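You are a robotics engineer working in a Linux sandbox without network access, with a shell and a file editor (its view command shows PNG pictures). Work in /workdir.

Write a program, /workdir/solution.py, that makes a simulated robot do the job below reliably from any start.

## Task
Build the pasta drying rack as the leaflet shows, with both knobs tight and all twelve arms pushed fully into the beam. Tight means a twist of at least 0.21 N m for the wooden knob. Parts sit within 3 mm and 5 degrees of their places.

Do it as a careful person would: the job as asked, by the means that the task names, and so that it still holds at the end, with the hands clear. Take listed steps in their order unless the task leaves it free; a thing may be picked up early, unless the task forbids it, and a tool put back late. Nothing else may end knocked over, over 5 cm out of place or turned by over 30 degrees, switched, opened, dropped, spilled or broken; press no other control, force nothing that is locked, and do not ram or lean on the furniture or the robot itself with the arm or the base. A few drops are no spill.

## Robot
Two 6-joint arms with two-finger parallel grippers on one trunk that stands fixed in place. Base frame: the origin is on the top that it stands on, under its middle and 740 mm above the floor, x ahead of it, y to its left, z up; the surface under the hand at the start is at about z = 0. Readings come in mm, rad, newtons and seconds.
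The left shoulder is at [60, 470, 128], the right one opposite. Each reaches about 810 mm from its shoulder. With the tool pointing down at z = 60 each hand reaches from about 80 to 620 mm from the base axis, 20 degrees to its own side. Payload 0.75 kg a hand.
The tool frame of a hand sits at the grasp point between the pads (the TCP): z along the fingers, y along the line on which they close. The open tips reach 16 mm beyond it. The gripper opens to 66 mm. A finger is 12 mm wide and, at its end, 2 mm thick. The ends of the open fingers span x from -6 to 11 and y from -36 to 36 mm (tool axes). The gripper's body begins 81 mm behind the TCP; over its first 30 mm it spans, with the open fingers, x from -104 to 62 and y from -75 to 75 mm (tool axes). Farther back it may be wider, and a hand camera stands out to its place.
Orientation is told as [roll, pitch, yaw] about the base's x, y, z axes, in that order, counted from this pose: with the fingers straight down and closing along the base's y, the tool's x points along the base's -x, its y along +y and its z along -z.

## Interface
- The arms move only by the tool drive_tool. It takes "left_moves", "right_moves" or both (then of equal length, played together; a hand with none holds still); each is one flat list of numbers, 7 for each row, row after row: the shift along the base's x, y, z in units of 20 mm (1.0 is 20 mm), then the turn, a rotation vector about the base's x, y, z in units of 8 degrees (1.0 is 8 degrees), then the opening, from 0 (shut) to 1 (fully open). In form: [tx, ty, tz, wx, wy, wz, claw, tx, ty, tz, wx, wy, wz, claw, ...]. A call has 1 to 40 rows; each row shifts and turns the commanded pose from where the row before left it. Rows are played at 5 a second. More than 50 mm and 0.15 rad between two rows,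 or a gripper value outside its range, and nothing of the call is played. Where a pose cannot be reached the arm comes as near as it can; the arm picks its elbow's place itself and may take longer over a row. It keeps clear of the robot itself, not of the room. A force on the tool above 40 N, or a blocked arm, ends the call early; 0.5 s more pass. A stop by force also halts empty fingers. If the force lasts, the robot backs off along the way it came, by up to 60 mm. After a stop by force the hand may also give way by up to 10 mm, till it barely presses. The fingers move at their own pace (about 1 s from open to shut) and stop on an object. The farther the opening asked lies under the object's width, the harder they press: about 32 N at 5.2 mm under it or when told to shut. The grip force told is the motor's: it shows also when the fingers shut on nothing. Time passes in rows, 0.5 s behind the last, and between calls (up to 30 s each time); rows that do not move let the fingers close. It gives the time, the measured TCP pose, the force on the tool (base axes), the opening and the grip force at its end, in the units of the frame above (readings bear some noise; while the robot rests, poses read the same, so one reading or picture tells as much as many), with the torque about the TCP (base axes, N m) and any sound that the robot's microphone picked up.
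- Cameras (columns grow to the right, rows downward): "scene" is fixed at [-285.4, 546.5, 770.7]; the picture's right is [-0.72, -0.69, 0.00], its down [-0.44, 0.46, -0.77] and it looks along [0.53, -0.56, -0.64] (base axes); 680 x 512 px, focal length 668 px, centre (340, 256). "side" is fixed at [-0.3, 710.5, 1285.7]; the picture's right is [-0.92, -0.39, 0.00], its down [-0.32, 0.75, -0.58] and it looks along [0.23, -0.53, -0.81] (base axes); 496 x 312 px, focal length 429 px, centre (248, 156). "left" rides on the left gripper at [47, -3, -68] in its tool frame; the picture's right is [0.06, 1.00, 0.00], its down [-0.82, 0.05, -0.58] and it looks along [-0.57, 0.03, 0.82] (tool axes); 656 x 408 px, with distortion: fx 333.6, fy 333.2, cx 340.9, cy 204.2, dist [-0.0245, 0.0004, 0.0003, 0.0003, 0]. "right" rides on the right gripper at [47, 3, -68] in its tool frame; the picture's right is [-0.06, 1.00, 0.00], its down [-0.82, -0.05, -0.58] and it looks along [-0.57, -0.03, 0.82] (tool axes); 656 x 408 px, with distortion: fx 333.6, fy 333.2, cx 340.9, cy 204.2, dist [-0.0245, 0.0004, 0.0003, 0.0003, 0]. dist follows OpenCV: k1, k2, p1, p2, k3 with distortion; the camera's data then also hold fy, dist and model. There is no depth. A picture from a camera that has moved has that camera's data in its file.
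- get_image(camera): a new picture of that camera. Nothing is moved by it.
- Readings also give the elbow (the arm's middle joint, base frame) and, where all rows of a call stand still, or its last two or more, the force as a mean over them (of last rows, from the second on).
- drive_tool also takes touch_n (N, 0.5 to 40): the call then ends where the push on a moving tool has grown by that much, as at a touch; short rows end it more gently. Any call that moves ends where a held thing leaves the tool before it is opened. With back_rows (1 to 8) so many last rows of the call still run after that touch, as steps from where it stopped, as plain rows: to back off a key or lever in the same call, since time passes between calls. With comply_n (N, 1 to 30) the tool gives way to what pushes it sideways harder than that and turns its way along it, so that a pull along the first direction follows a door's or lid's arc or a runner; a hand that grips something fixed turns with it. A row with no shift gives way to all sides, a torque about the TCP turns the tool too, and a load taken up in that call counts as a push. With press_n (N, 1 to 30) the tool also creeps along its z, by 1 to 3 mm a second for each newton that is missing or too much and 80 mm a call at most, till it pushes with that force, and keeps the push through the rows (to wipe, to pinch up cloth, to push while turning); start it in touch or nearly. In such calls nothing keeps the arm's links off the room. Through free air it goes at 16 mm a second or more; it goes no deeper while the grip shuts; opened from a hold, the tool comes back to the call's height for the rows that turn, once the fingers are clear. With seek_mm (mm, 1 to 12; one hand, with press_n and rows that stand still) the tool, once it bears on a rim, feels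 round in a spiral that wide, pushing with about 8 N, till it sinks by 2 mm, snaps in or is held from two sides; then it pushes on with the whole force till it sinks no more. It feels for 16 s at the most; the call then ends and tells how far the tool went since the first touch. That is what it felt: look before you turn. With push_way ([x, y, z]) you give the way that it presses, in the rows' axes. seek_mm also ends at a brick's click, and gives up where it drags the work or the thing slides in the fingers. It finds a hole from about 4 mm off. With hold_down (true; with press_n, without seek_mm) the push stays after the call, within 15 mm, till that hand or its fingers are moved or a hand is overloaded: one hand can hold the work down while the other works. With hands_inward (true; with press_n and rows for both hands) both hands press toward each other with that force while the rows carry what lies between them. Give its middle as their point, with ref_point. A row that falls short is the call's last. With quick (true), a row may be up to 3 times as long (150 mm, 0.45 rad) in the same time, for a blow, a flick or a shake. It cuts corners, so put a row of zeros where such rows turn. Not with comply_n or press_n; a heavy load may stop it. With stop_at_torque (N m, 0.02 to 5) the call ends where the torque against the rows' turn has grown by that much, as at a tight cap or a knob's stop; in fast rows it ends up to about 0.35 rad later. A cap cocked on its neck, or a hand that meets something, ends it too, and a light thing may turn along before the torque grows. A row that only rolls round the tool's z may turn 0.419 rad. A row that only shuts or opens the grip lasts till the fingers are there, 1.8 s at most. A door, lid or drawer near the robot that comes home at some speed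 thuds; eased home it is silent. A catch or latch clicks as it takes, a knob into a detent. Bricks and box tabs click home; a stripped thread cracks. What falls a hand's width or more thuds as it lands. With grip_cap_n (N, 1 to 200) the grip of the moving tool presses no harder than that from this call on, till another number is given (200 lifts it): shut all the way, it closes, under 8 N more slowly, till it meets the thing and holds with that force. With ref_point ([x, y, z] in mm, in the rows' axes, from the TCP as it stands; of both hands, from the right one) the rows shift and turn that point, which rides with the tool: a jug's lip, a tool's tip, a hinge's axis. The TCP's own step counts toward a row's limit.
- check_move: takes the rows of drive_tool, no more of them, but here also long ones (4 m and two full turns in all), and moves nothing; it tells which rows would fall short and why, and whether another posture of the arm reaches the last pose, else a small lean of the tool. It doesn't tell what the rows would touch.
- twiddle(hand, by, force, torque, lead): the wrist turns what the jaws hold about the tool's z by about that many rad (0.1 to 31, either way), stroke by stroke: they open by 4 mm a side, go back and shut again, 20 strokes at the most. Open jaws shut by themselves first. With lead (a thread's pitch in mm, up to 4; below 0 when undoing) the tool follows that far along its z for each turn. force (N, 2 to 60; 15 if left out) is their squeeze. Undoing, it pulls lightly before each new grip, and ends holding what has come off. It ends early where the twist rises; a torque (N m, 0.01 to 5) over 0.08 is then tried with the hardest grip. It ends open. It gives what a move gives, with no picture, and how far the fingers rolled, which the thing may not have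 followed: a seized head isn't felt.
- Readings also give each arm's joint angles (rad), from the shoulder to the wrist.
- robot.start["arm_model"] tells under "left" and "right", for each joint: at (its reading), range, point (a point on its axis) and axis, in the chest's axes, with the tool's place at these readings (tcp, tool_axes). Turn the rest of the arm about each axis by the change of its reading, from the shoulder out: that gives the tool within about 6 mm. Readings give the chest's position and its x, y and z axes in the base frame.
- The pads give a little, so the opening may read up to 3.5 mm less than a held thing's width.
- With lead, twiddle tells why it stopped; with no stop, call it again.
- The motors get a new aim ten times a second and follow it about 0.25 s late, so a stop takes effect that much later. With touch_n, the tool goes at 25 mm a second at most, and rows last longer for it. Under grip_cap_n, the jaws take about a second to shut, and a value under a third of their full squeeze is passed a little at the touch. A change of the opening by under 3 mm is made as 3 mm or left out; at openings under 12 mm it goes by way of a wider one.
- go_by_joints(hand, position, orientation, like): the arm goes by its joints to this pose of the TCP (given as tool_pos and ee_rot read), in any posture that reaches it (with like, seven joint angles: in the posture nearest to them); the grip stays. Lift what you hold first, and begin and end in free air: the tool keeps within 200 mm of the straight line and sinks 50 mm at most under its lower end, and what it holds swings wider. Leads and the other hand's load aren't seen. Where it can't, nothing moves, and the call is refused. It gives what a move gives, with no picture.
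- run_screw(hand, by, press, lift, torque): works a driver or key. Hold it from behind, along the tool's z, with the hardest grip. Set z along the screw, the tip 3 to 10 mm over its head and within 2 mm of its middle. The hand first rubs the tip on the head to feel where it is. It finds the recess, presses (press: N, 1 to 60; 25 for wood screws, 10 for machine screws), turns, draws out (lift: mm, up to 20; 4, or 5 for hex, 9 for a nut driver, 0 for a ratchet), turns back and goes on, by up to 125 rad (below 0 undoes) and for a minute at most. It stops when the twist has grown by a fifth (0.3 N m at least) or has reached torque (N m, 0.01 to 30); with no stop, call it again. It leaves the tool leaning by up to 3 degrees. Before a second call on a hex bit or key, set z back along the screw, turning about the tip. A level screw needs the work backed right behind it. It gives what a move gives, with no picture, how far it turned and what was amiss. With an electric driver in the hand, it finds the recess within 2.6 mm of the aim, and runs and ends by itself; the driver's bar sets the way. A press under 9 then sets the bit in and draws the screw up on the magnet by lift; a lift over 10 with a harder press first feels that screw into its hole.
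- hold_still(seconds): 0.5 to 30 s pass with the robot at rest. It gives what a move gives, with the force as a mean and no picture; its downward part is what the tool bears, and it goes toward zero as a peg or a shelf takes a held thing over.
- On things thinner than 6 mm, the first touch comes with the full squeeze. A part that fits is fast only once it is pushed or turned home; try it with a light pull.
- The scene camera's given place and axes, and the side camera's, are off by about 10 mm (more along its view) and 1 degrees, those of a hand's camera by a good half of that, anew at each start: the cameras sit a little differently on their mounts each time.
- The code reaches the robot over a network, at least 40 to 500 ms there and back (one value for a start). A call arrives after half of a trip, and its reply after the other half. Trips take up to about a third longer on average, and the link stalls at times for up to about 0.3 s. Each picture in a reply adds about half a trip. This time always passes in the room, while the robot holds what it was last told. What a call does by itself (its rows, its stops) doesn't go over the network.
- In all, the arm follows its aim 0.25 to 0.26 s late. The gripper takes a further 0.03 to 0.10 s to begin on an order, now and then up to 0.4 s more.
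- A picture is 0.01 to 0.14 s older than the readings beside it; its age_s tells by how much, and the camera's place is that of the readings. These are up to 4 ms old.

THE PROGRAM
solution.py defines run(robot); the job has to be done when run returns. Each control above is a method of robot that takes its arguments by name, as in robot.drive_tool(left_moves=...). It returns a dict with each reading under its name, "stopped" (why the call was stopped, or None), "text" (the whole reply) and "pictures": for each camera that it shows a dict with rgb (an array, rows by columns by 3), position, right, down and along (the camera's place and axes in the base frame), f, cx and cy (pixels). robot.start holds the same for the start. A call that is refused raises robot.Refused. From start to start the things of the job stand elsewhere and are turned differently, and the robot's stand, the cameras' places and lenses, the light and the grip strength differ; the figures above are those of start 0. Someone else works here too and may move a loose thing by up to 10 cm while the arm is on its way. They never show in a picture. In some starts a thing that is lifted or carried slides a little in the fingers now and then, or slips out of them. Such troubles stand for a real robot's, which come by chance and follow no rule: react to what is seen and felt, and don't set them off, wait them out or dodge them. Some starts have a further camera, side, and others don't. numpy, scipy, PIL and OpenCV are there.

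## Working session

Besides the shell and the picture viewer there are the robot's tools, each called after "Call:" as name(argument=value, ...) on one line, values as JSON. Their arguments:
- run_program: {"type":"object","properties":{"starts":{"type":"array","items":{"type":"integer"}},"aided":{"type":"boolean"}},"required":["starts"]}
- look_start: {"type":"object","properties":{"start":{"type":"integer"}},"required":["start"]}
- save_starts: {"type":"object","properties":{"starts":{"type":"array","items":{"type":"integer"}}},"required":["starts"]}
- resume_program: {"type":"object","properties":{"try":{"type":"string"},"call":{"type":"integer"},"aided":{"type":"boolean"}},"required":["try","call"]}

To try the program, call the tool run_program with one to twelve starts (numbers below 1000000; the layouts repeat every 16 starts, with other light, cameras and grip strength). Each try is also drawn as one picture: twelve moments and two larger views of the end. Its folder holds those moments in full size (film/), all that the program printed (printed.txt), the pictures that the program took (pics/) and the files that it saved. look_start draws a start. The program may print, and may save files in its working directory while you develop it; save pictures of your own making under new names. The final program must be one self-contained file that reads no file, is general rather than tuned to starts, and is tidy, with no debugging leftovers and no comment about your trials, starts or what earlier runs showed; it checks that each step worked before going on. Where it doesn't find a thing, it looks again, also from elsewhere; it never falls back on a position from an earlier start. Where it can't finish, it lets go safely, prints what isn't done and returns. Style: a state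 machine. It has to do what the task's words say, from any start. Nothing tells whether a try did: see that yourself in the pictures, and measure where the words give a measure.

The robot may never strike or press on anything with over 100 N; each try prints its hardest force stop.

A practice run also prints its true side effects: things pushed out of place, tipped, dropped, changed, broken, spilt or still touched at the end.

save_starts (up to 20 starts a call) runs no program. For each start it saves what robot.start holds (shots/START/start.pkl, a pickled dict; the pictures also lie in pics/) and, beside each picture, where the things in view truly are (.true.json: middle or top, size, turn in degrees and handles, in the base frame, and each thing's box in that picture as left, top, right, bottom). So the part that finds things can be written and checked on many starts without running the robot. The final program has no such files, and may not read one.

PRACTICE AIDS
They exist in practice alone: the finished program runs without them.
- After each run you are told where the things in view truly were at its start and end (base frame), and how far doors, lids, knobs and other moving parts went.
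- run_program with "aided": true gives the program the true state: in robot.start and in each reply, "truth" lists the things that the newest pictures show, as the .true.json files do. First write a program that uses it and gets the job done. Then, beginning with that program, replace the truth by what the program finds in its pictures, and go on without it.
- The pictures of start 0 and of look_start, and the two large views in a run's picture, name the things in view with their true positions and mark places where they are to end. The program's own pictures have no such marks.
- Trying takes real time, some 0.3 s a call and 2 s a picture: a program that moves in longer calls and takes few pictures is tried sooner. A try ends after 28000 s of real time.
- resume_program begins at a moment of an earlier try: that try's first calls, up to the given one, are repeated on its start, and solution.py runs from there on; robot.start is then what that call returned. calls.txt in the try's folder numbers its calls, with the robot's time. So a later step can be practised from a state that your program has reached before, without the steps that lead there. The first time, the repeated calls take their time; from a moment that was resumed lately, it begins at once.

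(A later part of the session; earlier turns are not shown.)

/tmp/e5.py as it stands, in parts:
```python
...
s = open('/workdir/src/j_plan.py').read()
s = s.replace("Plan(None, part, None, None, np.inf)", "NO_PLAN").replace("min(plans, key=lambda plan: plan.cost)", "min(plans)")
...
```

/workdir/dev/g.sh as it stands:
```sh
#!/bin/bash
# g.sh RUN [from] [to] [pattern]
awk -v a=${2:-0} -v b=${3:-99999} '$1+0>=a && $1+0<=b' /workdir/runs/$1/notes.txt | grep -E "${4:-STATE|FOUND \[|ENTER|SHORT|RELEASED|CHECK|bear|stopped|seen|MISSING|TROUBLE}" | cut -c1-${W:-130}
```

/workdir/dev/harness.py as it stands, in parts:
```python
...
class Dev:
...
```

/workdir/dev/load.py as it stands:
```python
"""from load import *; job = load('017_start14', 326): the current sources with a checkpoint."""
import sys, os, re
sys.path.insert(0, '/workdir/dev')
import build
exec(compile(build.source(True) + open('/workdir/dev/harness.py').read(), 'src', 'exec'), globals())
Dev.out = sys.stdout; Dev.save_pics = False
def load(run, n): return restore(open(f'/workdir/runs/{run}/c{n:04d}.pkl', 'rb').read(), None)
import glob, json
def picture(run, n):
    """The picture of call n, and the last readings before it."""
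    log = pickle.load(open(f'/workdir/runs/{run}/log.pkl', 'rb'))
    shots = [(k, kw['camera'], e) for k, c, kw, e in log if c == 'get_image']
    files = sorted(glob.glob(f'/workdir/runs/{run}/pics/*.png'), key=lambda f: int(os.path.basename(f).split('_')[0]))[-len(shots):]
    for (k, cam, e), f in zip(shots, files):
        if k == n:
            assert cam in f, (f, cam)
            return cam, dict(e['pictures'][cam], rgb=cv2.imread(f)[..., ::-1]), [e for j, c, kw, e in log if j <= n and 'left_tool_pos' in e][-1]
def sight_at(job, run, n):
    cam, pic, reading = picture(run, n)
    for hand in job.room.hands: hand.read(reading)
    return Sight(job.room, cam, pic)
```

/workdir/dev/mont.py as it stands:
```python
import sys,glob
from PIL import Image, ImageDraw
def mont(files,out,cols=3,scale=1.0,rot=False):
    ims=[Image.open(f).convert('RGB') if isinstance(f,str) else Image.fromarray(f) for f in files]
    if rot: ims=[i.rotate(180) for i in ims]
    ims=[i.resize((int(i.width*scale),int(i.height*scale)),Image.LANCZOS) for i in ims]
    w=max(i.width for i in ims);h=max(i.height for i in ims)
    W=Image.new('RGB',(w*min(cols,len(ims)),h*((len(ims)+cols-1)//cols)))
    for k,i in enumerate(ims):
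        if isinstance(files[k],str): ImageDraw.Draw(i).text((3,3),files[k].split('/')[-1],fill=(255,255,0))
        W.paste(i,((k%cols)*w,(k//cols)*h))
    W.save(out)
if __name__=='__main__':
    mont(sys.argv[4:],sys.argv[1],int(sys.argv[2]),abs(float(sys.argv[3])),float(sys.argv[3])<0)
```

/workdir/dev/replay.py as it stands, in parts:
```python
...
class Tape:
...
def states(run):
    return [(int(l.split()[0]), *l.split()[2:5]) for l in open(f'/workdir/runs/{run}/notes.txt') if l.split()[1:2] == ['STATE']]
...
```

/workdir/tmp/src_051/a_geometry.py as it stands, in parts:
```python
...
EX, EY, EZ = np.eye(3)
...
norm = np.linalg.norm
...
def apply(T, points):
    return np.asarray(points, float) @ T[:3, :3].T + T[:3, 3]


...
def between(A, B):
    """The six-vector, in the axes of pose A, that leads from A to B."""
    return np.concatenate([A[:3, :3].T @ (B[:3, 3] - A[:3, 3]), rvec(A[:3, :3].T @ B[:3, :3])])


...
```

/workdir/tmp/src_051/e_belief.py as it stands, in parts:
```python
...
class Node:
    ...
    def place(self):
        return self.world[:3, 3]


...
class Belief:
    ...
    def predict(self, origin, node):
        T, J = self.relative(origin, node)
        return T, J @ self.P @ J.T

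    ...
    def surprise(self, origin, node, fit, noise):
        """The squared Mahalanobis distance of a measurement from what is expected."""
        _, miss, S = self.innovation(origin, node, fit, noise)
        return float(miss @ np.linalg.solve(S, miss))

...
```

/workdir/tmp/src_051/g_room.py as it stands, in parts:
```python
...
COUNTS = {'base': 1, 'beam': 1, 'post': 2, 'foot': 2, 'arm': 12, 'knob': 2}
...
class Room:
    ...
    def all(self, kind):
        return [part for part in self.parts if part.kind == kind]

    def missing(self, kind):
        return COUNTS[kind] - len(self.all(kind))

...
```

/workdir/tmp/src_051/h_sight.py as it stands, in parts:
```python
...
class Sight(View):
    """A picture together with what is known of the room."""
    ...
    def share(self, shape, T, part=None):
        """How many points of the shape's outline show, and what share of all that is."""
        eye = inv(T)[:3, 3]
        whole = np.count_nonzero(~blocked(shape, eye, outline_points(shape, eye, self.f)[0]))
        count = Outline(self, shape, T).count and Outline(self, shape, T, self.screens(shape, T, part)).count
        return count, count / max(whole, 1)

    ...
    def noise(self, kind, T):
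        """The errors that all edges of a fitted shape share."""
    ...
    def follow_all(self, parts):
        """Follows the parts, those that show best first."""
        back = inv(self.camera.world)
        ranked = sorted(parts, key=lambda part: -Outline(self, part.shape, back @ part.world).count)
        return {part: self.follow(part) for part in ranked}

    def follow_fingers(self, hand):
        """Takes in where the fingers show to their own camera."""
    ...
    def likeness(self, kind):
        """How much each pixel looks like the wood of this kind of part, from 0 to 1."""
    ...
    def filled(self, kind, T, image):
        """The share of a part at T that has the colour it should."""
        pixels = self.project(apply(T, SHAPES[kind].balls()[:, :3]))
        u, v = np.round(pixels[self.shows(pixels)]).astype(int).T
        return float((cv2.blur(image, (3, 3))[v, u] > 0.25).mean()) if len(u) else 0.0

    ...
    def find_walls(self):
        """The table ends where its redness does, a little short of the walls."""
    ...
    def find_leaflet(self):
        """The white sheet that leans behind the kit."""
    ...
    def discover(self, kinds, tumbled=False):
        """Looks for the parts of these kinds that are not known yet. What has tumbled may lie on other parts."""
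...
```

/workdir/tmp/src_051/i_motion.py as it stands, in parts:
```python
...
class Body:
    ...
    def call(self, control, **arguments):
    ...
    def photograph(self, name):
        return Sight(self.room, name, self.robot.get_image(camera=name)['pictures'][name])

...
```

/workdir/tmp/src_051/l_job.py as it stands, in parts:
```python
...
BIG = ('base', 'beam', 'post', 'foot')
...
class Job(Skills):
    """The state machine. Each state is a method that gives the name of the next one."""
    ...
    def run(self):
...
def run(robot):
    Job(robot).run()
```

```bash
cd /workdir/runs/051_start70; python3 ../../dev/mont.py ../../tmp/m.png 2 0.9 v0027_right.jpg v0289_right.jpg; cd ..; cat 051*/notes.txt 047*/notes.txt 042*/notes.txt | awk '$1<60' | grep -E "candidate (left|right) arm .*FOUND" | sed -E 's/.* s([0-9.]+) p([0-9.]+) fill ([0-9.]+) .*share ([0-9.]+).*/\1 \2 \3 \4/' | awk '$4>0.65{printf "s%.2f\n", int($1*50)/50}' | sort | uniq -c | tr '\n' ' '; sed -n '/^def match/,$p' ../src/c_match.py; sed -n '/def bears_out/,/^class Outline/p' ../src/c_match.py
```

```text
      3 s0.80       1 s0.82       5 s0.84       8 s0.86       4 s0.88       9 s0.90       8 s0.92      15 s0.94      63 s0.96     217 s0.98     217 s1.00 def match(view, shape, expected, covariance, others=()):
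    """The pose of a shape in a camera's axes that suits both the picture and the expectation."""
    starts = search(view, shape, expected, covariance, others, np.random.default_rng(0))
    fits = [refine(view, shape, start, expected, covariance, others) for start in starts + [expected]]
    fit = max(fits, key=lambda fit: fit.score)
    outline = Outline(view, shape, fit.T, others)
    if fit.count and outline.count:
        shown = view.bears_out(outline)
        fit.proof = shown.mean()
        fit.ends = [shown[outline.end == end].mean() for end in (-1, 1) if np.sum(outline.end == end) > 2]
        fit.outline, fit.hit = outline, shown  # dev
    return fit
    def bears_out(self, outline):
        """Which points of an outline lie on a step in colour that their neighbours share, unlike mere grain."""
        offsets, order = np.arange(-6, 6.01, 0.5), np.arange(outline.count)
        near = (outline.edge[:, None] == outline.edge) & (np.abs(order[:, None] - order) <= 2)
        profile = np.tensordot(near / near.sum(1, keepdims=True), np.log(np.abs(self.profiles(outline, offsets)) + self.floor), 1)
        size = np.sqrt(((profile[:, 4:] - profile[:, :-4]) ** 2).mean(2))
        peak = size[:, 1:-1] >= np.maximum(np.maximum(size[:, :-2], size[:, 2:]), 0.045)
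        return (peak & (np.abs(offsets[3:-3]) < 1.3 + 1.5 * outline.bias[:, None])).any(1)


def blocked(shape, eye, points, slack=0.6):
    """Whether the shape's solids stand between the eye and each point (all in the shape's axes)."""
    rays = points - eye
    rays[np.abs(rays) < 1e-9] = 1e-9
    out = np.zeros(len(points), bool)
    for low, high in shape.boxes:
        t0, t1 = (low + slack - eye) / rays, (high - slack - eye) / rays
        enter, leave = np.minimum(t0, t1).max(1), np.maximum(t0, t1).min(1)
        out |= (enter < leave) & (enter < 1) & (leave > 0)
    for a, b, radius in shape.rods:
        axis = unit(b - a)
        along, start = rays @ axis + 1e-9, (eye - a) @ axis
        across, offset = rays - along[:, None] * axis, eye - a - start * axis
        qa, qb = (across ** 2).sum(1) + 1e-9, across @ offset
        root = np.sqrt(np.maximum(qb ** 2 - qa * (offset @ offset - (radius - slack) ** 2), 0))
        t0, t1 = (slack - start) / along, (norm(b - a) - slack - start) / along
        enter = np.maximum((-qb - root) / qa, np.minimum(t0, t1))
        leave = np.minimum((-qb + root) / qa, np.maximum(t0, t1))
        out |= (enter < leave) & (enter < 1) & (leave > 0)
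    return out


def outline_points(shape, eye, f, spacing=4.0):
    """Points on the edges that face the eye: places, tangents, dark sides and edge numbers."""
    groups = []

    def straight(a, b, dark):
        ra, rb = norm(a - eye), norm(b - eye)
        count = min(int(norm((a - eye) / ra - (b - eye) / rb) * f / spacing), 70)
        if count >= 1:
            t = (np.arange(count) + 1) / (count + 1)
            t = t * ra / (t * ra + (1 - t) * rb)
            groups.append((a + t[:, None] * (b - a), np.tile(unit(b - a), (count, 1)), np.tile(dark, (count, 1))))

    for a, b, n1, n2, dark in shape.lines:
        if max(n1 @ (eye - a), n2 @ (eye - a)) >= 0:
            straight(a, b, dark)
    for a, b, ra, rb in shape.cones:
        axis = unit(b - a)
        height = (eye - a) @ axis
        toward = eye - a - height * axis
        lean = (ra + (rb - ra) * height / norm(b - a)) / max(norm(toward), 1e-6)
        if abs(lean) < 1:
            for s in (-1, 1):
                out = lean * unit(toward) + s * np.sqrt(1 - lean ** 2) * skew(axis) @ unit(toward)
                straight(a + ra * out, b + rb * out, np.zeros(3))
    for centre, axis, radius, slopes, hole in shape.rings:
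        if hole and axis @ unit(eye - centre) < 0.2:
            continue
        count = int(np.clip(2 * np.pi * radius * f / norm(eye - centre) / 3, 8, 48))
        angle = np.arange(count) * 2 * np.pi / count
        u = unit(skew(axis) @ [0.6, 0.5, 0.62])
        out = np.outer(np.cos(angle), u) + np.outer(np.sin(angle), skew(axis) @ u)
        one, two = (np.cos(s) * (out @ (eye - centre) - radius) + np.sin(s) * axis @ (eye - centre) > 0 for s in slopes)
        out = out[one | two if slopes[1] - slopes[0] > 1 else one ^ two]   # a blunt edge shows only in the outline
        groups.append((centre + radius * out, out @ skew(axis).T, -out * hole))
    if not groups:
        return np.zeros((0, 3)), np.zeros((0, 3)), np.zeros((0, 3)), np.zeros(0, int)
    points, tangents, dark = (np.concatenate(part) for part in zip(*groups))
    return points, tangents, dark, np.repeat(np.arange(len(groups)), [len(g[0]) for g in groups])


class Outline:
```

View /workdir/tmp/m.png

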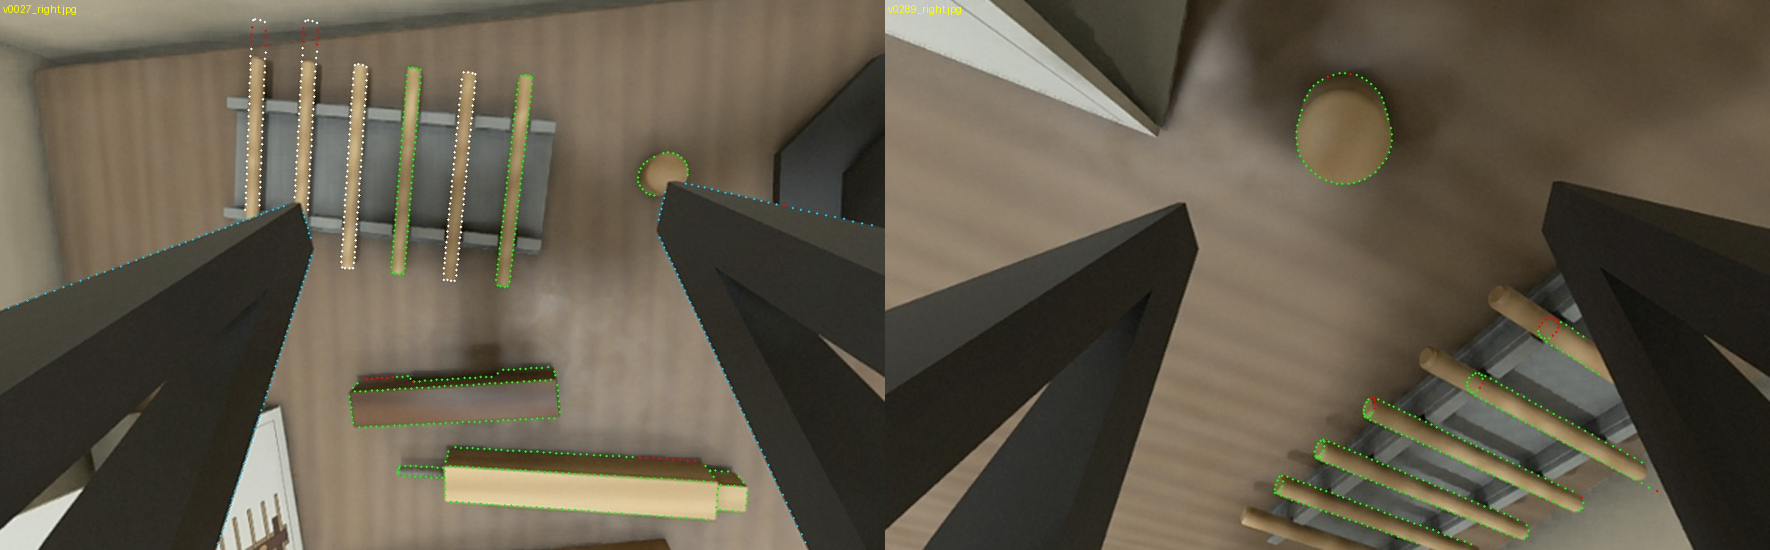

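```bash
cd /workdir && cat > dev/t70.py <<'EOF'
"""Replays the surveys and first searches of recorded tries; compares what is found with the layouts' truth."""
from replay import *
from multiprocessing import Pool
NAMES = {'rack base': 'base', 'cross foot': 'foot', 'rack post': 'post', 'rack beam': 'beam', 'drying arm': 'arm'}
def truth(start):
    out = {}
    for f in glob.glob(f'/workdir/shots/{start % 16}/pics/*.true.json'):
        d = json.load(open(f)); d = d if isinstance(d, list) else d['things']
        for t in d:
            k = next((v for n, v in NAMES.items() if n in t['name']), None)
            if k: out[tuple(np.round(t['middle']))] = k
    out = [(k, np.array(p)) for p, k in out.items()]
    right = sorted((p for k, p in out if k == 'arm' and p[1] < -300), key=lambda p: p[0])
    return out + [('arm', right[0] + (right[-1] - right[0]) / (len(right) - 1) * i) for i in range(len(right), 6)]
def one(run):
    cv2.setNumThreads(1)
    rows = []; real = L.note
    def hook(what, *a):
        if what == 'follow':
            v, part, fit, T, steady, wider = a
            sig = np.sqrt(np.trace(v.belief.predict(v.camera, part)[1][:3, :3]))
            if sig > 5 and fit.count: rows.append((run, Dev.n, v.name, part.kind, sig, fit.count, fit.support, fit.proof, min(fit.ends, default=9), v.filled(part.kind, fit.T, v.likeness(part.kind)), v.share(part.shape, fit.T, part)[1], bool(steady), norm(between(T, fit.T)[:3]), v.belief.surprise(v.camera, part, fit, v.noise(part.kind, T))))
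    L.note = hook
    tape = Tape(run); job = Job(tape); room = job.room
    st = states(run); end = next(s[0] for s in st if s[1] not in ('survey', 'choose', 'search')); first = st[1][0]
    scene = Sight(room, 'scene', tape.start['pictures']['scene']); scene.find_leaflet(); scene.discover(BIG); scene.find_walls(); w0 = room.back_wall, room.right_wall
    for hand in room.hands: Sight(room, hand.name, tape.start['pictures'][hand.name]).follow_fingers(hand)
    for n in range(1, end + 1):
        c, kw, e = tape.log[n]
        if c == 'get_image':
            hand = room.hands[kw['camera'] == 'right']; s = job.photograph(hand.name)
            s.follow_fingers(hand); s.follow_all(room.parts); s.discover(COUNTS)
        else: job.call(c, **kw)
        if n == first: scene.find_walls()
    tr = truth(int(run.split('start')[1]))
    offs = [(p.kind, min((apply(p.world, (8 if p.kind == 'post' else 0) * -EX) - q for k, q in tr if k == p.kind), key=norm)) for p in room.parts if p.kind != 'knob']
    P = np.array([p.place[:2] for p in room.parts if p.kind != 'knob']); D = np.array([o[:2] for _, o in offs])
    A = np.array([r for x, y in P for r in ([1, 0, -y], [0, 1, x])]); res = (D.ravel() - A @ np.linalg.lstsq(A, D.ravel(), rcond=None)[0]).reshape(-1, 2)
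    lr = np.sqrt(np.trace(room.belief.predict(room.hands[0].stand, room.all('base')[0])[1][:3, :3])) if room.all('base') else -1
    return rows, '%s miss %s worst %.0f %s lr %.0f walls %s %d %d' % (run, {k: room.missing(k) for k in COUNTS if room.missing(k)}, norm(res, axis=1).max(), [(k, round(norm(r))) for (k, _), r in zip(offs, res) if norm(r) > 9], lr, np.round(w0), room.back_wall, room.right_wall)
if __name__ == '__main__':
    runs = [os.path.basename(r) for p in sys.argv[2:] for r in sorted(glob.glob(f'/workdir/runs/{p}*'))]
    allrows = []
    with Pool(2) as pool:
        for rows, line in pool.imap(one, runs): print(line, flush=True); allrows += rows
    pickle.dump(allrows, open(sys.argv[1], 'wb'))
EOF
head -c 400 shots/4/pics/000_scene.true.json; cd dev; export OMP_NUM_THREADS=1 OPENBLAS_NUM_THREADS=1; time timeout 560 python3 t70.py ../tmp/t70a.pkl 051 047 2>&1 | cut -c1-200
```

```text
{"time_s": 0.0, "things": [{"name": "rack base", "centre": [386.0, -146.0, 15.0], "size": [70.0, 270.0, 30.0], "yaw": -91.0, "tilt": 0, "foot_top_z": [0.0, 30.0], "box": [246, 203, 375, 294]}, {"name": "cross foot", "centre": [216.0, -222.0, 15.0], "size": [160.0, 30.0, 30.0], "yaw": 88.0, "tilt": 0, "foot_top_z": [0.0, 30.0], "box": [371, 232, 435, 296]}, {"name": "rack post", "centre": [316.0, -multiprocessing.pool.RemoteTraceback: 
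"""
Traceback (most recent call last):
  File "/workdir/dev/t70.py", line 35, in one
    tr = truth(int(run.split('start')[1]))
  File "/workdir/dev/t70.py", line 11, in truth
    if k: out[tuple(np.round(t['middle']))] = k
                             ~^^^^^^^^^^
KeyError: 'middle'
"""

The above exception was the direct cause of the following exception:

Traceback (most recent call last):
  File "/workdir/dev/t70.py", line 45, in <module>
    for rows, line in pool.imap(one, runs): print(line, flush=True); allrows += rows
                      ~~~~~~~~~^^^^^^^^^^^
KeyError: 'middle'
real	0m10.930s
user	0m20.341s
sys	0m0.441s
```

```bash
cd /workdir/dev; sed -i "s/t\['middle'\]/t['centre']/" t70.py; export OMP_NUM_THREADS=1 OPENBLAS_NUM_THREADS=1; time timeout 570 python3 t70.py ../tmp/t70a.pkl 051 047 042 039 038 2>&1 | cut -c1-170 | sed 's/_start/ /'
```

```text
051 68 miss {} worst 15 [('post', 15), ('post', 15)] lr 7 walls [ 746. -696.] 752 -686
051 69 miss {} worst 15 [('post', 15), ('post', 15)] lr 6 walls [ 769. -662.] 761 -684
051 70 miss {} worst 27 [('post', 17), ('post', 15), ('arm', 17), ('arm', 27), ('arm', 25)] lr 7 walls [ 748. -624.] 758 -632
051 71 miss {} worst 16 [('post', 16), ('post', 16)] lr 7 walls [ 757. -642.] 757 -676
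051 72 miss {} worst 16 [('post', 16), ('post', 16)] lr 7 walls [ 702. -644.] 708 -636
051 73 miss {} worst 74 [('beam', 41), ('foot', 74), ('foot', 27), ('arm', 30), ('arm', 32), ('arm', 42), ('arm', 39), ('arm', 35), ('arm', 31), ('arm', 34), ('arm',
051 74 miss {} worst 16 [('post', 16), ('post', 15)] lr 7 walls [ 764. -664.] 761 -678
051 75 miss {} worst 16 [('post', 16), ('post', 15)] lr 7 walls [ 761. -670.] 755 -680
051 76 miss {} worst 16 [('post', 16), ('post', 15)] lr 7 walls [ 755. -672.] 755 -680
051 77 miss {'arm': 2} worst 15 [('post', 15), ('post', 14)] lr 6 walls [ 746. -668.] 755 -566
051 78 miss {} worst 29 [('post', 15), ('post', 15), ('arm', 29)] lr 7 walls [ 750. -610.] 759 -630
051 79 miss {} worst 16 [('post', 16), ('post', 15)] lr 6 walls [ 763. -672.] 763 -686
047 44 miss {} worst 31 [('post', 31), ('base', 10), ('post', 21), ('arm', 31), ('arm', 12), ('arm', 18), ('arm', 14), ('arm', 18), ('arm', 22), ('foot', 11), ('arm'
047 45 miss {'arm': 1} worst 16 [('post', 16), ('post', 15)] lr 7 walls [ 756. -658.] 757 -686
047 46 miss {} worst 15 [('post', 15), ('post', 15)] lr 6 walls [ 771. -628.] 760 -630
047 47 miss {} worst 15 [('post', 15), ('post', 15)] lr 6 walls [ 769. -664.] 763 -684
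047 48 miss {} worst 16 [('post', 16), ('post', 15)] lr 7 walls [ 723. -618.] 712 -634
047 49 miss {} worst 16 [('post', 16), ('post', 16)] lr 6 walls [ 715. -662.] 710 -636
047 50 miss {'arm': 1} worst 16 [('post', 16), ('post', 15)] lr 6 walls [ 750. -678.] 758 -690
047 51 miss {} worst 20 [('foot', 20), ('post', 17)] lr 7 walls [ 941. -648.] 722 -636
047 55 miss {'beam': 1} worst 445 [('base', 23), ('post', 50), ('post', 31), ('foot', 445), ('foot', 10), ('arm', 9), ('arm', 9), ('arm', 14), ('arm', 53), ('arm', 5
047 56 miss {} worst 16 [('post', 16), ('post', 15)] lr 6 walls [ 697. -614.] 708 -632
047 58 miss {} worst 16 [('post', 16), ('post', 15)] lr 7 walls [ 743. -676.] 752 -686
047 59 miss {} worst 16 [('post', 16), ('post', 15)] lr 7 walls [ 730. -662.] 747 -680
042 32 miss {} worst 15 [('post', 15), ('post', 15)] lr 6 walls [ 703. -634.] 711 -636
042 33 miss {} worst 16 [('post', 15), ('post', 16)] lr 6 walls [ 700. -626.] 710 -630
042 34 miss {} worst 15 [('post', 15), ('post', 15)] lr 7 walls [ 747. -690.] 759 -686
042 35 miss {} worst 15 [('post', 15), ('post', 15)] lr 7 walls [ 702. -630.] 708 -632
042 36 miss {} worst 15 [('post', 15), ('post', 15)] lr 7 walls [ 759. -684.] 752 -684
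042 37 miss {'knob': 1} worst 15 [('post', 15), ('post', 15)] lr 6 walls [ 762. -678.] 761 -684
042 38 miss {} worst 16 [('post', 16), ('post', 16)] lr 7 walls [ 764. -628.] 762 -630
042 39 miss {} worst 16 [('post', 15), ('post', 16)] lr 7 walls [ 757. -702.] 756 -666
042 40 miss {} worst 22 [('post', 15), ('arm', 12), ('arm', 22), ('post', 15)] lr 6 walls [ 649. -654.] 640 -640
042 41 miss {} worst 15 [('post', 15), ('post', 15)] lr 7 walls [ 746. -678.] 759 -680
042 42 miss {} worst 16 [('post', 16), ('post', 15)] lr 7 walls [ 756. -688.] 759 -680
042 43 miss {} worst 16 [('post', 16), ('post', 15)] lr 7 walls [ 733. -642.] 732 -642
039 28 miss {} worst 14 [('post', 14), ('post', 14)] lr 7 walls [ 766. -682.] 757 -682
039 29 miss {} worst 16 [('post', 16), ('post', 14)] lr 7 walls [ 755. -696.] 758 -690
039 30 miss {} worst 15 [('post', 15), ('post', 15)] lr 6 walls [ 760. -634.] 759 -636
039 31 miss {} worst 15 [('post', 15), ('post', 15)] lr 7 walls [ 767. -656.] 763 -678
038 16 miss {'arm': 1} worst 16 [('post', 16), ('post', 14)] lr 7 walls [ 711. -644.] 711 -638
038 17 miss {'arm': 1} worst 16 [('post', 15), ('post', 16)] lr 7 walls [ 709. -622.] 712 -630
038 18 miss {'arm': 2} worst 15 [('post', 15), ('post', 15)] lr 7 walls [ 745. -688.] 759 -688
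038 19 miss {} worst 15 [('post', 15), ('post', 15)] lr 7 walls [ 705. -626.] 710 -634
038 20 miss {'knob': 1} worst 15 [('post', 15), ('post', 15)] lr 7 walls [ 743. -668.] 751 -682
038 21 miss {'arm': 1, 'knob': 1} worst 15 [('post', 15), ('post', 14)] lr 7 walls [ 754. -690.] 759 -686
038 22 miss {} worst 16 [('post', 16), ('post', 16)] lr 7 walls [ 760. -630.] 761 -630
038 23 miss {} worst 16 [('post', 16), ('post', 16)] lr 7 walls [ 743. -688.] 761 -686
038 24 miss {'arm': 1} worst 15 [('post', 15), ('post', 15)] lr 6 walls [ 726. -626.] 711 -634
038 25 miss {'arm': 1} worst 15 [('post', 15), ('post', 15)] lr 7 walls [ 737. -666.] 757 -682
038 26 miss {'arm': 3} worst 14 [('post', 14), ('post', 13)] lr 7 walls [ 765. -680.] 762 -688
038 27 miss {'arm': 1} worst 16 [('post', 16), ('post', 15)] lr 7 walls [ 741. -688.] 754 -682
real	4m48.351s
user	9m20.981s
sys	0m3.827s
```

```bash
cd /workdir/dev; sed -i "s/else 0) \* -EX/else 0) * EX/" t70.py; python3 - <<'EOF'
import pickle, numpy as np
rows = pickle.load(open('../tmp/t70a.pkl', 'rb'))
def show(r): print(r[0][9:], r[1], r[2][0], r[3], 'sig%.0f n%d s%.2f p%.2f e%.2f fill%.2f sh%.2f %s d%.0f chi%.0f' % r[4:])
for r in rows:
    if r[0][9:] in ('73', '44', '51', '55') and r[4] > 7: show(r)
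print(len(rows))
good = [r for r in rows if r[0][9:] not in ('73', '44', '51', '55') and r[11] and r[4] > 10]
print(len(good))
for i, n in zip(range(4, 11), 'sig n s p e fill share'.split()): print(n, np.percentile([r[i] for r in good], [2, 5, 10, 25, 50, 90]).round(2))
EOF
```

```text
73 2 r foot sig35 n63 s0.96 p1.00 e1.00 fill0.00 sh0.42 True d49 chi13
73 13 l beam sig26 n84 s0.74 p0.75 e9.00 fill1.00 sh0.30 True d43 chi24
73 17 l beam sig8 n115 s1.00 p1.00 e1.00 fill1.00 sh0.51 False d24 chi46
44 2 r foot sig37 n21 s1.00 p1.00 e1.00 fill1.00 sh0.16 True d9 chi9
44 4 r foot sig7 n29 s0.96 p1.00 e1.00 fill1.00 sh0.20 True d7 chi12
44 6 r beam sig8 n42 s0.99 p1.00 e1.00 fill0.00 sh0.29 False d37 chi33
44 13 l post sig30 n217 s1.00 p0.99 e0.86 fill1.00 sh1.00 True d43 chi21
44 17 l post sig8 n86 s0.91 p0.70 e1.00 fill1.00 sh0.54 False d32 chi43
51 2 r foot sig36 n83 s0.66 p0.43 e0.59 fill0.96 sh0.62 False d28 chi7
51 2 r post sig35 n87 s0.96 p0.97 e1.00 fill1.00 sh0.41 True d27 chi3
51 13 l base sig32 n98 s1.00 p1.00 e1.00 fill1.00 sh0.27 True d10 chi4
55 2 r base sig31 n247 s1.00 p1.00 e1.00 fill0.88 sh0.75 True d21 chi2
55 13 l post sig29 n215 s1.00 p0.99 e0.79 fill1.00 sh1.00 True d8 chi26
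131
95
sig [27.89 28.41 28.88 29.3  30.82 33.4 ]
n [ 71.   77.4 135.  181.  214.  297.8]
s [0.9  0.93 0.95 0.97 0.99 1.  ]
p [0.9  0.92 0.94 0.97 0.99 1.  ]
e [0.69 0.74 0.79 0.96 1.   1.  ]
fill [0.79 0.84 0.86 0.89 0.96 1.  ]
share [0.21 0.44 0.51 0.61 0.76 1.  ]
```

```bash
cd /workdir/dev; sed -i "s/^    def hook(what, \*a):/    def hook(what, *a):\n        if os.environ.get('V'): real(what, *a)/" t70.py; for r in 047_start44 047_start55 047_start51; do echo $r; V=1 python3 -c "
import t70
print(t70.one('$r')[1])" | grep -E "follow|FOUND|miss" | grep -v -E " arm | knob " | awk '$1<22 || /miss/' | sed -E 's/warm.*share/sh/; s/  +/ /g; s/follow //; s/candidate/C/' | cut -c1-105; done
```

```text
047_start44
0 C scene base [ 285. -203. 15.] s1.00 p0.99 fill 1.00 sh 0.56 FOUND
0 C scene beam [106. 96. 13.] s0.90 p0.93 fill 1.00 sh 0.96 FOUND
0 C scene post [ 287. -230. 15.] s0.86 p0.80 fill 1.00 sh 0.82 FOUND
0 C scene foot [ 277. -366. 15.] s0.92 p0.88 fill 1.00 sh 1.00 FOUND
2 right foot 11 n21 s1.00 p1.00 e1.00 ok [-6.4 -4.3 -4.2 | -1.3 -0.8 -6.7] chi 9
4 right foot 11 n29 s0.96 p1.00 e1.00 ok [-5.7 1.6 4.1 | 0.9 1.8 -1.5] chi 12
4 C right base [ 293. -185. 15.] s1.00 p1.00 fill 0.87 sh 0.59 FOUND
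4 C right post [310. -22. 15.] s0.96 p0.95 fill 0.91 sh 0.73 FOUND
4 C right post [ 344. -297. 15.] s0.96 p0.96 fill 1.00 sh 0.44 FOUND
6 right post 12 n130 s0.98 p0.97 e1.00 ok [1.9 0.8 2.7 | 0.4 -0.3 0.1] chi 5
6 right foot 11 n131 s0.97 p0.90 e1.00 ok [-0.5 5.3 3.5 | -0.8 -0.2 -1.3] chi 17
6 right beam 10 n42 s0.99 p1.00 e1.00 NO [11.5 -35.3 -1.5 | 0.2 -0.1 4.0] chi 33
6 C right base [ 285. -186. 15.] s0.98 p0.99 fill 0.89 sh 0.91 FOUND
8 right foot 11 n64 s0.96 p0.95 e1.00 ok [-0.8 0.2 0.5 | -0.2 0.1 -0.1] chi 4
8 right base 13 n36 s1.00 p1.00 e9.00 ok [-0.1 0.0 -0.4 | 0.1 -0.1 0.1] chi 3
8 C right post [ 373. -285. 15.] s0.98 p0.99 fill 0.92 sh 0.85 FOUND
10 right post 14 n31 s0.94 p1.00 e1.00 ok [1.1 -0.1 1.1 | -0.3 -0.3 0.1] chi 24
13 left post 12 n217 s1.00 p0.99 e0.86 ok [39.0 -18.6 -5.2 | -3.8 -2.6 -1.9] chi 21
13 left beam 10 n120 s0.37 p0.24 e0.39 NO [-0.0 -15.5 3.6 | -0.8 0.2 1.4] chi 15
15 left post 12 n198 s0.89 p0.90 e0.93 NO [13.7 1.4 -5.0 | 1.4 -2.3 0.6] chi 37
15 left base 13 n86 s0.84 p0.88 e0.33 NO [7.3 3.3 -19.8 | 4.9 -3.1 0.1] chi 90
17 left post 12 n86 s0.91 p0.70 e1.00 NO [21.7 11.1 -20.7 | 4.0 -1.5 1.1] chi 43
21 left beam 10 n148 s0.88 p0.89 e0.50 NO [-17.0 0.6 -2.4 | 1.4 1.3 3.1] chi 36
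21 left post 12 n105 s0.88 p0.83 e0.00 NO [18.1 20.7 -3.0 | 1.9 -1.8 -0.4] chi 39
21 C left foot [236. 103. 15.] s0.97 p0.95 fill 1.00 sh 1.00 FOUND
047_start44 miss {} worst 32 [('post', 17), ('base', 11), ('arm', 32), ('arm', 10), ('arm', 16), ('arm', 
047_start55
0 C scene base [ 325. -153. 15.] s1.00 p1.00 fill 0.96 sh 1.00 FOUND
0 C scene beam [633. 212. 13.] s0.90 p0.85 fill 1.00 sh 0.54 FOUND
0 C scene post [384. -39. 15.] s0.99 p0.99 fill 0.86 sh 1.00 FOUND
0 C scene post [ 348. -263. 15.] s1.00 p0.98 fill 0.86 sh 0.99 FOUND
0 C scene foot [633. 164. 15.] s0.94 p0.79 fill 1.00 sh 0.94 FOUND
0 C scene foot [ 241. -346. 15.] s0.99 p1.00 fill 1.00 sh 1.00 FOUND
0 C scene foot [121. 208. 15.] s0.82 p0.68 fill 0.86 sh 0.67 FOUND
2 right base 10 n247 s1.00 p1.00 e1.00 ok [-7.7 -19.5 -0.3 | -0.5 -0.9 -0.2] chi 2
2 right post 11 n139 s1.00 p1.00 e1.00 ok [-0.4 1.7 -0.1 | 0.3 0.1 -0.0] chi 5
2 right post 12 n110 s0.96 p0.96 e1.00 ok [0.9 0.7 -0.9 | 0.0 -0.0 0.1] chi 4
4 right base 10 n255 s0.99 p1.00 e0.99 ok [-2.6 0.0 0.8 | 0.4 0.5 0.1] chi 3
4 right post 12 n178 s0.99 p1.00 e1.00 ok [0.2 -0.1 0.0 | -0.2 0.1 0.1] chi 5
4 right foot 14 n117 s0.98 p0.99 e1.00 ok [-1.1 0.2 -1.0 | 0.1 0.0 -0.1] chi 6
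4 right post 11 n72 s0.99 p0.96 e1.00 ok [0.1 -0.2 0.0 | 0.1 0.0 -0.1] chi 3
6 right base 10 n216 s1.00 p1.00 e1.00 ok [-2.1 1.9 1.1 | 0.2 0.1 0.1] chi 1
6 right post 12 n175 s0.98 p1.00 e1.00 ok [0.5 0.0 -0.4 | -0.3 -0.1 -0.2] chi 22
6 right foot 14 n125 s0.97 p0.98 e1.00 ok [-0.5 -0.1 0.3 | -0.2 0.0 0.3] chi 15
6 right post 11 n76 s0.98 p0.97 e0.92 ok [-0.4 0.4 -0.0 | 0.1 0.0 -0.1] chi 7
8 right post 12 n148 s0.99 p1.00 e1.00 ok [0.3 1.9 -0.5 | 0.2 -0.0 0.0] chi 2
8 right foot 14 n69 s0.97 p1.00 e1.00 ok [0.3 0.5 0.4 | -0.2 -0.1 0.0] chi 7
13 left post 11 n215 s1.00 p0.99 e0.79 ok [-2.7 5.4 -5.5 | -3.7 2.4 2.7] chi 26
13 left base 10 n76 s0.87 p0.97 e1.00 NO [1.5 3.3 -4.0 | 2.3 0.3 0.5] chi 53
15 left post 11 n206 s0.91 p0.91 e0.67 ok [4.5 1.1 -2.5 | 1.7 -1.4 -0.5] chi 24
15 left base 10 n141 s0.90 p0.86 e1.00 NO [1.0 1.0 -10.0 | 3.6 0.8 0.5] chi 109
15 left post 12 n25 s0.73 p0.60 e9.00 ok [1.8 0.3 -0.4 | -0.0 -0.3 0.2] chi 5
17 left foot 13 n110 s0.75 p0.61 e0.00 ok [4.0 0.7 -2.2 | 0.3 -0.5 -0.8] chi 13
17 left post 11 n85 s0.87 p0.89 e9.00 NO [2.1 1.9 -5.1 | 0.7 0.1 0.5] chi 43
19 left foot 13 n110 s0.55 p0.31 e0.00 NO [0.6 7.0 -3.3 | 0.7 -0.3 -0.4] chi 24
21 left post 11 n108 s0.88 p0.81 e0.92 NO [10.9 4.9 4.3 | 0.6 -1.4 -0.4] chi 52
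047_start55 miss {'beam': 1} worst 444 [('base', 25), ('post', 36), ('post', 17), ('foot', 444), ('foot',
047_start51
0 C scene post [ 318. -293. 15.] s1.00 p1.00 fill 0.92 sh 0.91 FOUND
0 C scene foot [127. 88. 15.] s1.00 p0.95 fill 1.00 sh 0.98 FOUND
0 C scene foot [ 301. -354. 15.] s0.91 p0.81 fill 0.91 sh 0.93 FOUND
2 right foot 12 n83 s0.66 p0.43 e0.59 NO [-26.7 9.6 1.4 | -0.7 4.5 -2.0] chi 7
2 right post 10 n87 s0.96 p0.97 e1.00 ok [-15.6 21.4 2.6 | 1.0 1.2 -1.3] chi 3
2 C right base [ 297. -141. 15.] s0.99 p0.99 fill 0.87 sh 1.00 FOUND
4 right base 13 n238 s1.00 p1.00 e1.00 ok [0.1 0.1 -0.2 | 0.1 -0.2 0.0] chi 0
4 right post 10 n179 s0.88 p0.77 e0.07 ok [0.8 0.3 -0.1 | -0.1 0.0 0.2] chi 5
4 right foot 12 n91 s0.64 p0.30 e0.12 NO [-2.6 -4.1 -0.4 | -0.0 -0.1 -0.8] chi 8
4 C right post [317. 31. 15.] s0.99 p1.00 fill 1.00 sh 0.48 FOUND
6 right base 13 n336 s0.97 p0.97 e1.00 ok [-0.5 -1.0 -0.1 | 0.2 0.4 0.1] chi 4
6 right post 10 n183 s0.81 p0.79 e0.00 ok [1.0 -0.3 0.5 | -0.3 0.1 -0.3] chi 15
6 right foot 12 n43 s0.63 p0.31 e0.00 NO [-5.2 2.5 -0.1 | 0.1 -0.1 0.3] chi 12
6 C right post [285. 37. 15.] s1.00 p0.95 fill 1.00 sh 0.27 FOUND
8 right post 10 n90 s0.90 p0.91 e0.00 ok [1.3 0.3 1.5 | 0.1 -0.3 0.3] chi 6
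8 right foot 12 n81 s0.50 p0.25 e0.00 NO [0.1 3.7 -0.4 | 0.0 -0.0 -0.5] chi 3
13 left base 13 n98 s1.00 p1.00 e1.00 ok [-7.8 3.4 6.1 | -0.7 2.5 2.9] chi 4
13 left foot 11 n105 s1.00 p0.98 e1.00 ok [-4.2 9.2 0.7 | -0.0 0.3 0.3] chi 20
13 C left post [300. 35. 15.] s0.86 p0.89 fill 1.00 sh 0.71 FOUND
15 left base 13 n161 s1.00 p0.99 e0.97 ok [0.3 0.1 -2.3 | 0.3 -0.4 0.0] chi 2
15 left post 10 n52 s0.76 p0.77 e0.00 ok [-0.2 0.1 -0.9 | 0.0 -0.1 -0.1] chi 4
15 C left beam [344. 114. 13.] s0.98 p0.99 fill 1.00 sh 0.98 FOUND
15 C left post [322. 31. 15.] s0.98 p1.00 fill 1.00 sh 0.82 FOUND
17 left beam 22 n164 s0.96 p1.00 e1.00 ok [-3.6 0.2 0.5 | 0.1 0.2 0.0] chi 8
19 left beam 22 n132 s0.97 p0.94 e1.00 ok [-3.1 3.2 -1.9 | 0.5 0.2 -0.1] chi 9
21 left beam 22 n121 s0.99 p1.00 e1.00 ok [-0.3 0.3 -0.4 | -0.0 -0.0 0.1] chi 2
21 left foot 11 n92 s1.00 p1.00 e1.00 ok [0.2 3.2 0.6 | 0.1 -0.0 -0.0] chi 8
21 left base 13 n25 s1.00 p1.00 e1.00 ok [-0.1 0.2 -0.5 | 0.0 0.0 0.0] chi 1
21 C left post [314. 29. 15.] s0.97 p0.99 fill 1.00 sh 0.94 FOUND
047_start51 miss {} worst 20 [('post', 11), ('foot', 20)] lr 7 walls [ 941. -648.] 722 -636
```

```bash
cd /workdir; grep -h TROUBLE runs/047_start55/notes.txt | head -3 | cut -c1-100; echo; grep -h TROUBLE runs/047_start44/notes.txt | head -3| cut -c1-100; W=120 dev/g.sh 047_start55 0 15 'fingers left|follow left|drive'; cd dev;  V=1 python3 -c "
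import t70
print(t70.one('047_start55')[1])" | grep -E "fingers" | head -9; cd ..; python3 dev/mont.py tmp/m.png 2 0.8 runs/047_start55/v0013_left.jpg runs/047_start55/v0015_left.jpg runs/047_start44/v0013_left.jpg runs/047_start44/v0015_left.jpg
```

```text
93 TROUBLE the foot is not where it was
141 TROUBLE the foot is not where it was
154 TROUBLE a part is nowhere to be seen: foot

333 TROUBLE the beam does not go in
1 drive_tool {'right_moves': 10} t4.7 p[337.5, -182.3, 222.9] F[-4.5, -3.6, 0.1] M[-0.22, 0.12, 0.15] gap30.0 
3 drive_tool {'right_moves': 11} t8.6 p[328.1, -166.1, 197.0] F[8.0, 7.7, 2.5] M[-0.16, 0.28, 0.05] gap66.0 
5 drive_tool {'right_moves': 12} t12.6 p[177.9, -253.1, 264.4] F[5.4, 6.6, 3.4] M[0.12, -0.25, -0.14] gap66.0 
7 drive_tool {'right_moves': 18} t18.1 p[332.6, -517.3, 262.7] F[-7.9, -0.7, -5.6] M[0.12, -0.25, 0.12] gap66.0 
9 drive_tool {'right_moves': 9} t21.7 p[554.6, -557.0, 258.6] F[-12.8, 0.8, -5.2] M[-0.06, 0.29, -0.07] gap66.0 
11 drive_tool {'right_moves': 18} t26.9 p[319.8, -444.9, 311.4] F[8.0, 0.6, 5.0] M[-0.04, -0.28, 0.02] gap66.0 
11   fingers left n164 s0.99 [-3.6 -2.3 4.5 | -0.2 -0.6 0.3]
12 drive_tool {'left_moves': 14} t30.6 p[333.6, 9.9, 222.2] F[-7.7, 11.6, -5.2] M[0.28, 0.03, -0.05] gap30.0 
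13   fingers left n164 s1.00 [-0.0 -0.1 0.0 | -0.1 -0.2 0.0]
13   follow left post 11 n214 s1.00 p1.00 e1.00 ok  [-3.0 5.5 -5.7 | -3.5 1.5 2.7] chi 28
13   follow left base 10 n75 s0.88 p0.97 e1.00 NO  [1.0 3.2 -3.4 | 2.2 0.7 0.5] chi 53
14 drive_tool {'left_moves': 11} t34.8 p[338.6, 51.8, 187.8] F[-9.4, 11.4, -3.6] M[-0.02, -0.19, 0.09] gap66.0 
15   fingers left n162 s0.99 [-0.0 0.0 0.0 | -0.1 -0.2 0.0]
15   follow left post 11 n207 s0.92 p0.96 e0.93 ok  [4.7 0.9 -1.8 | 1.9 -1.5 -0.3] chi 23
15   follow left base 10 n139 s0.89 p0.86 e1.00 NO  [0.5 0.7 -7.9 | 3.0 1.3 0.3] chi 91
15   follow left arm 20 n32 s0.91 p0.87 e0.60 ok  [-3.8 -1.5 1.0 | 0.2 -0.2 -0.0] chi 15
15   follow left post 12 n26 s0.67 p0.50 e9.00 NO  [1.0 -0.1 1.4 | -0.3 -0.1 0.1] chi 3
0   fingers left n164 s0.99 [-3.6 -2.3 4.5 | -0.2 -0.6 0.3]
0   fingers right n160 s1.00 [2.8 3.8 4.5 | 0.1 -0.3 -0.2]
2   fingers right n164 s0.98 [-0.0 0.0 0.1 | 0.1 -0.2 -0.1]
4   fingers right n160 s0.99 [0.0 0.0 -0.0 | 0.0 -0.1 0.0]
6   fingers right n160 s0.91 [0.0 0.0 -0.0 | -0.0 -0.0 0.0]
8   fingers right n160 s0.92 [0.0 0.0 0.0 | -0.0 -0.0 0.0]
10   fingers right n160 s0.99 [0.0 -0.0 0.0 | -0.0 0.0 -0.0]
13   fingers left n164 s1.00 [-0.0 -0.1 0.0 | -0.1 -0.2 0.0]
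15   fingers left n162 s0.99 [-0.0 0.0 0.0 | -0.1 -0.2 0.0]
```

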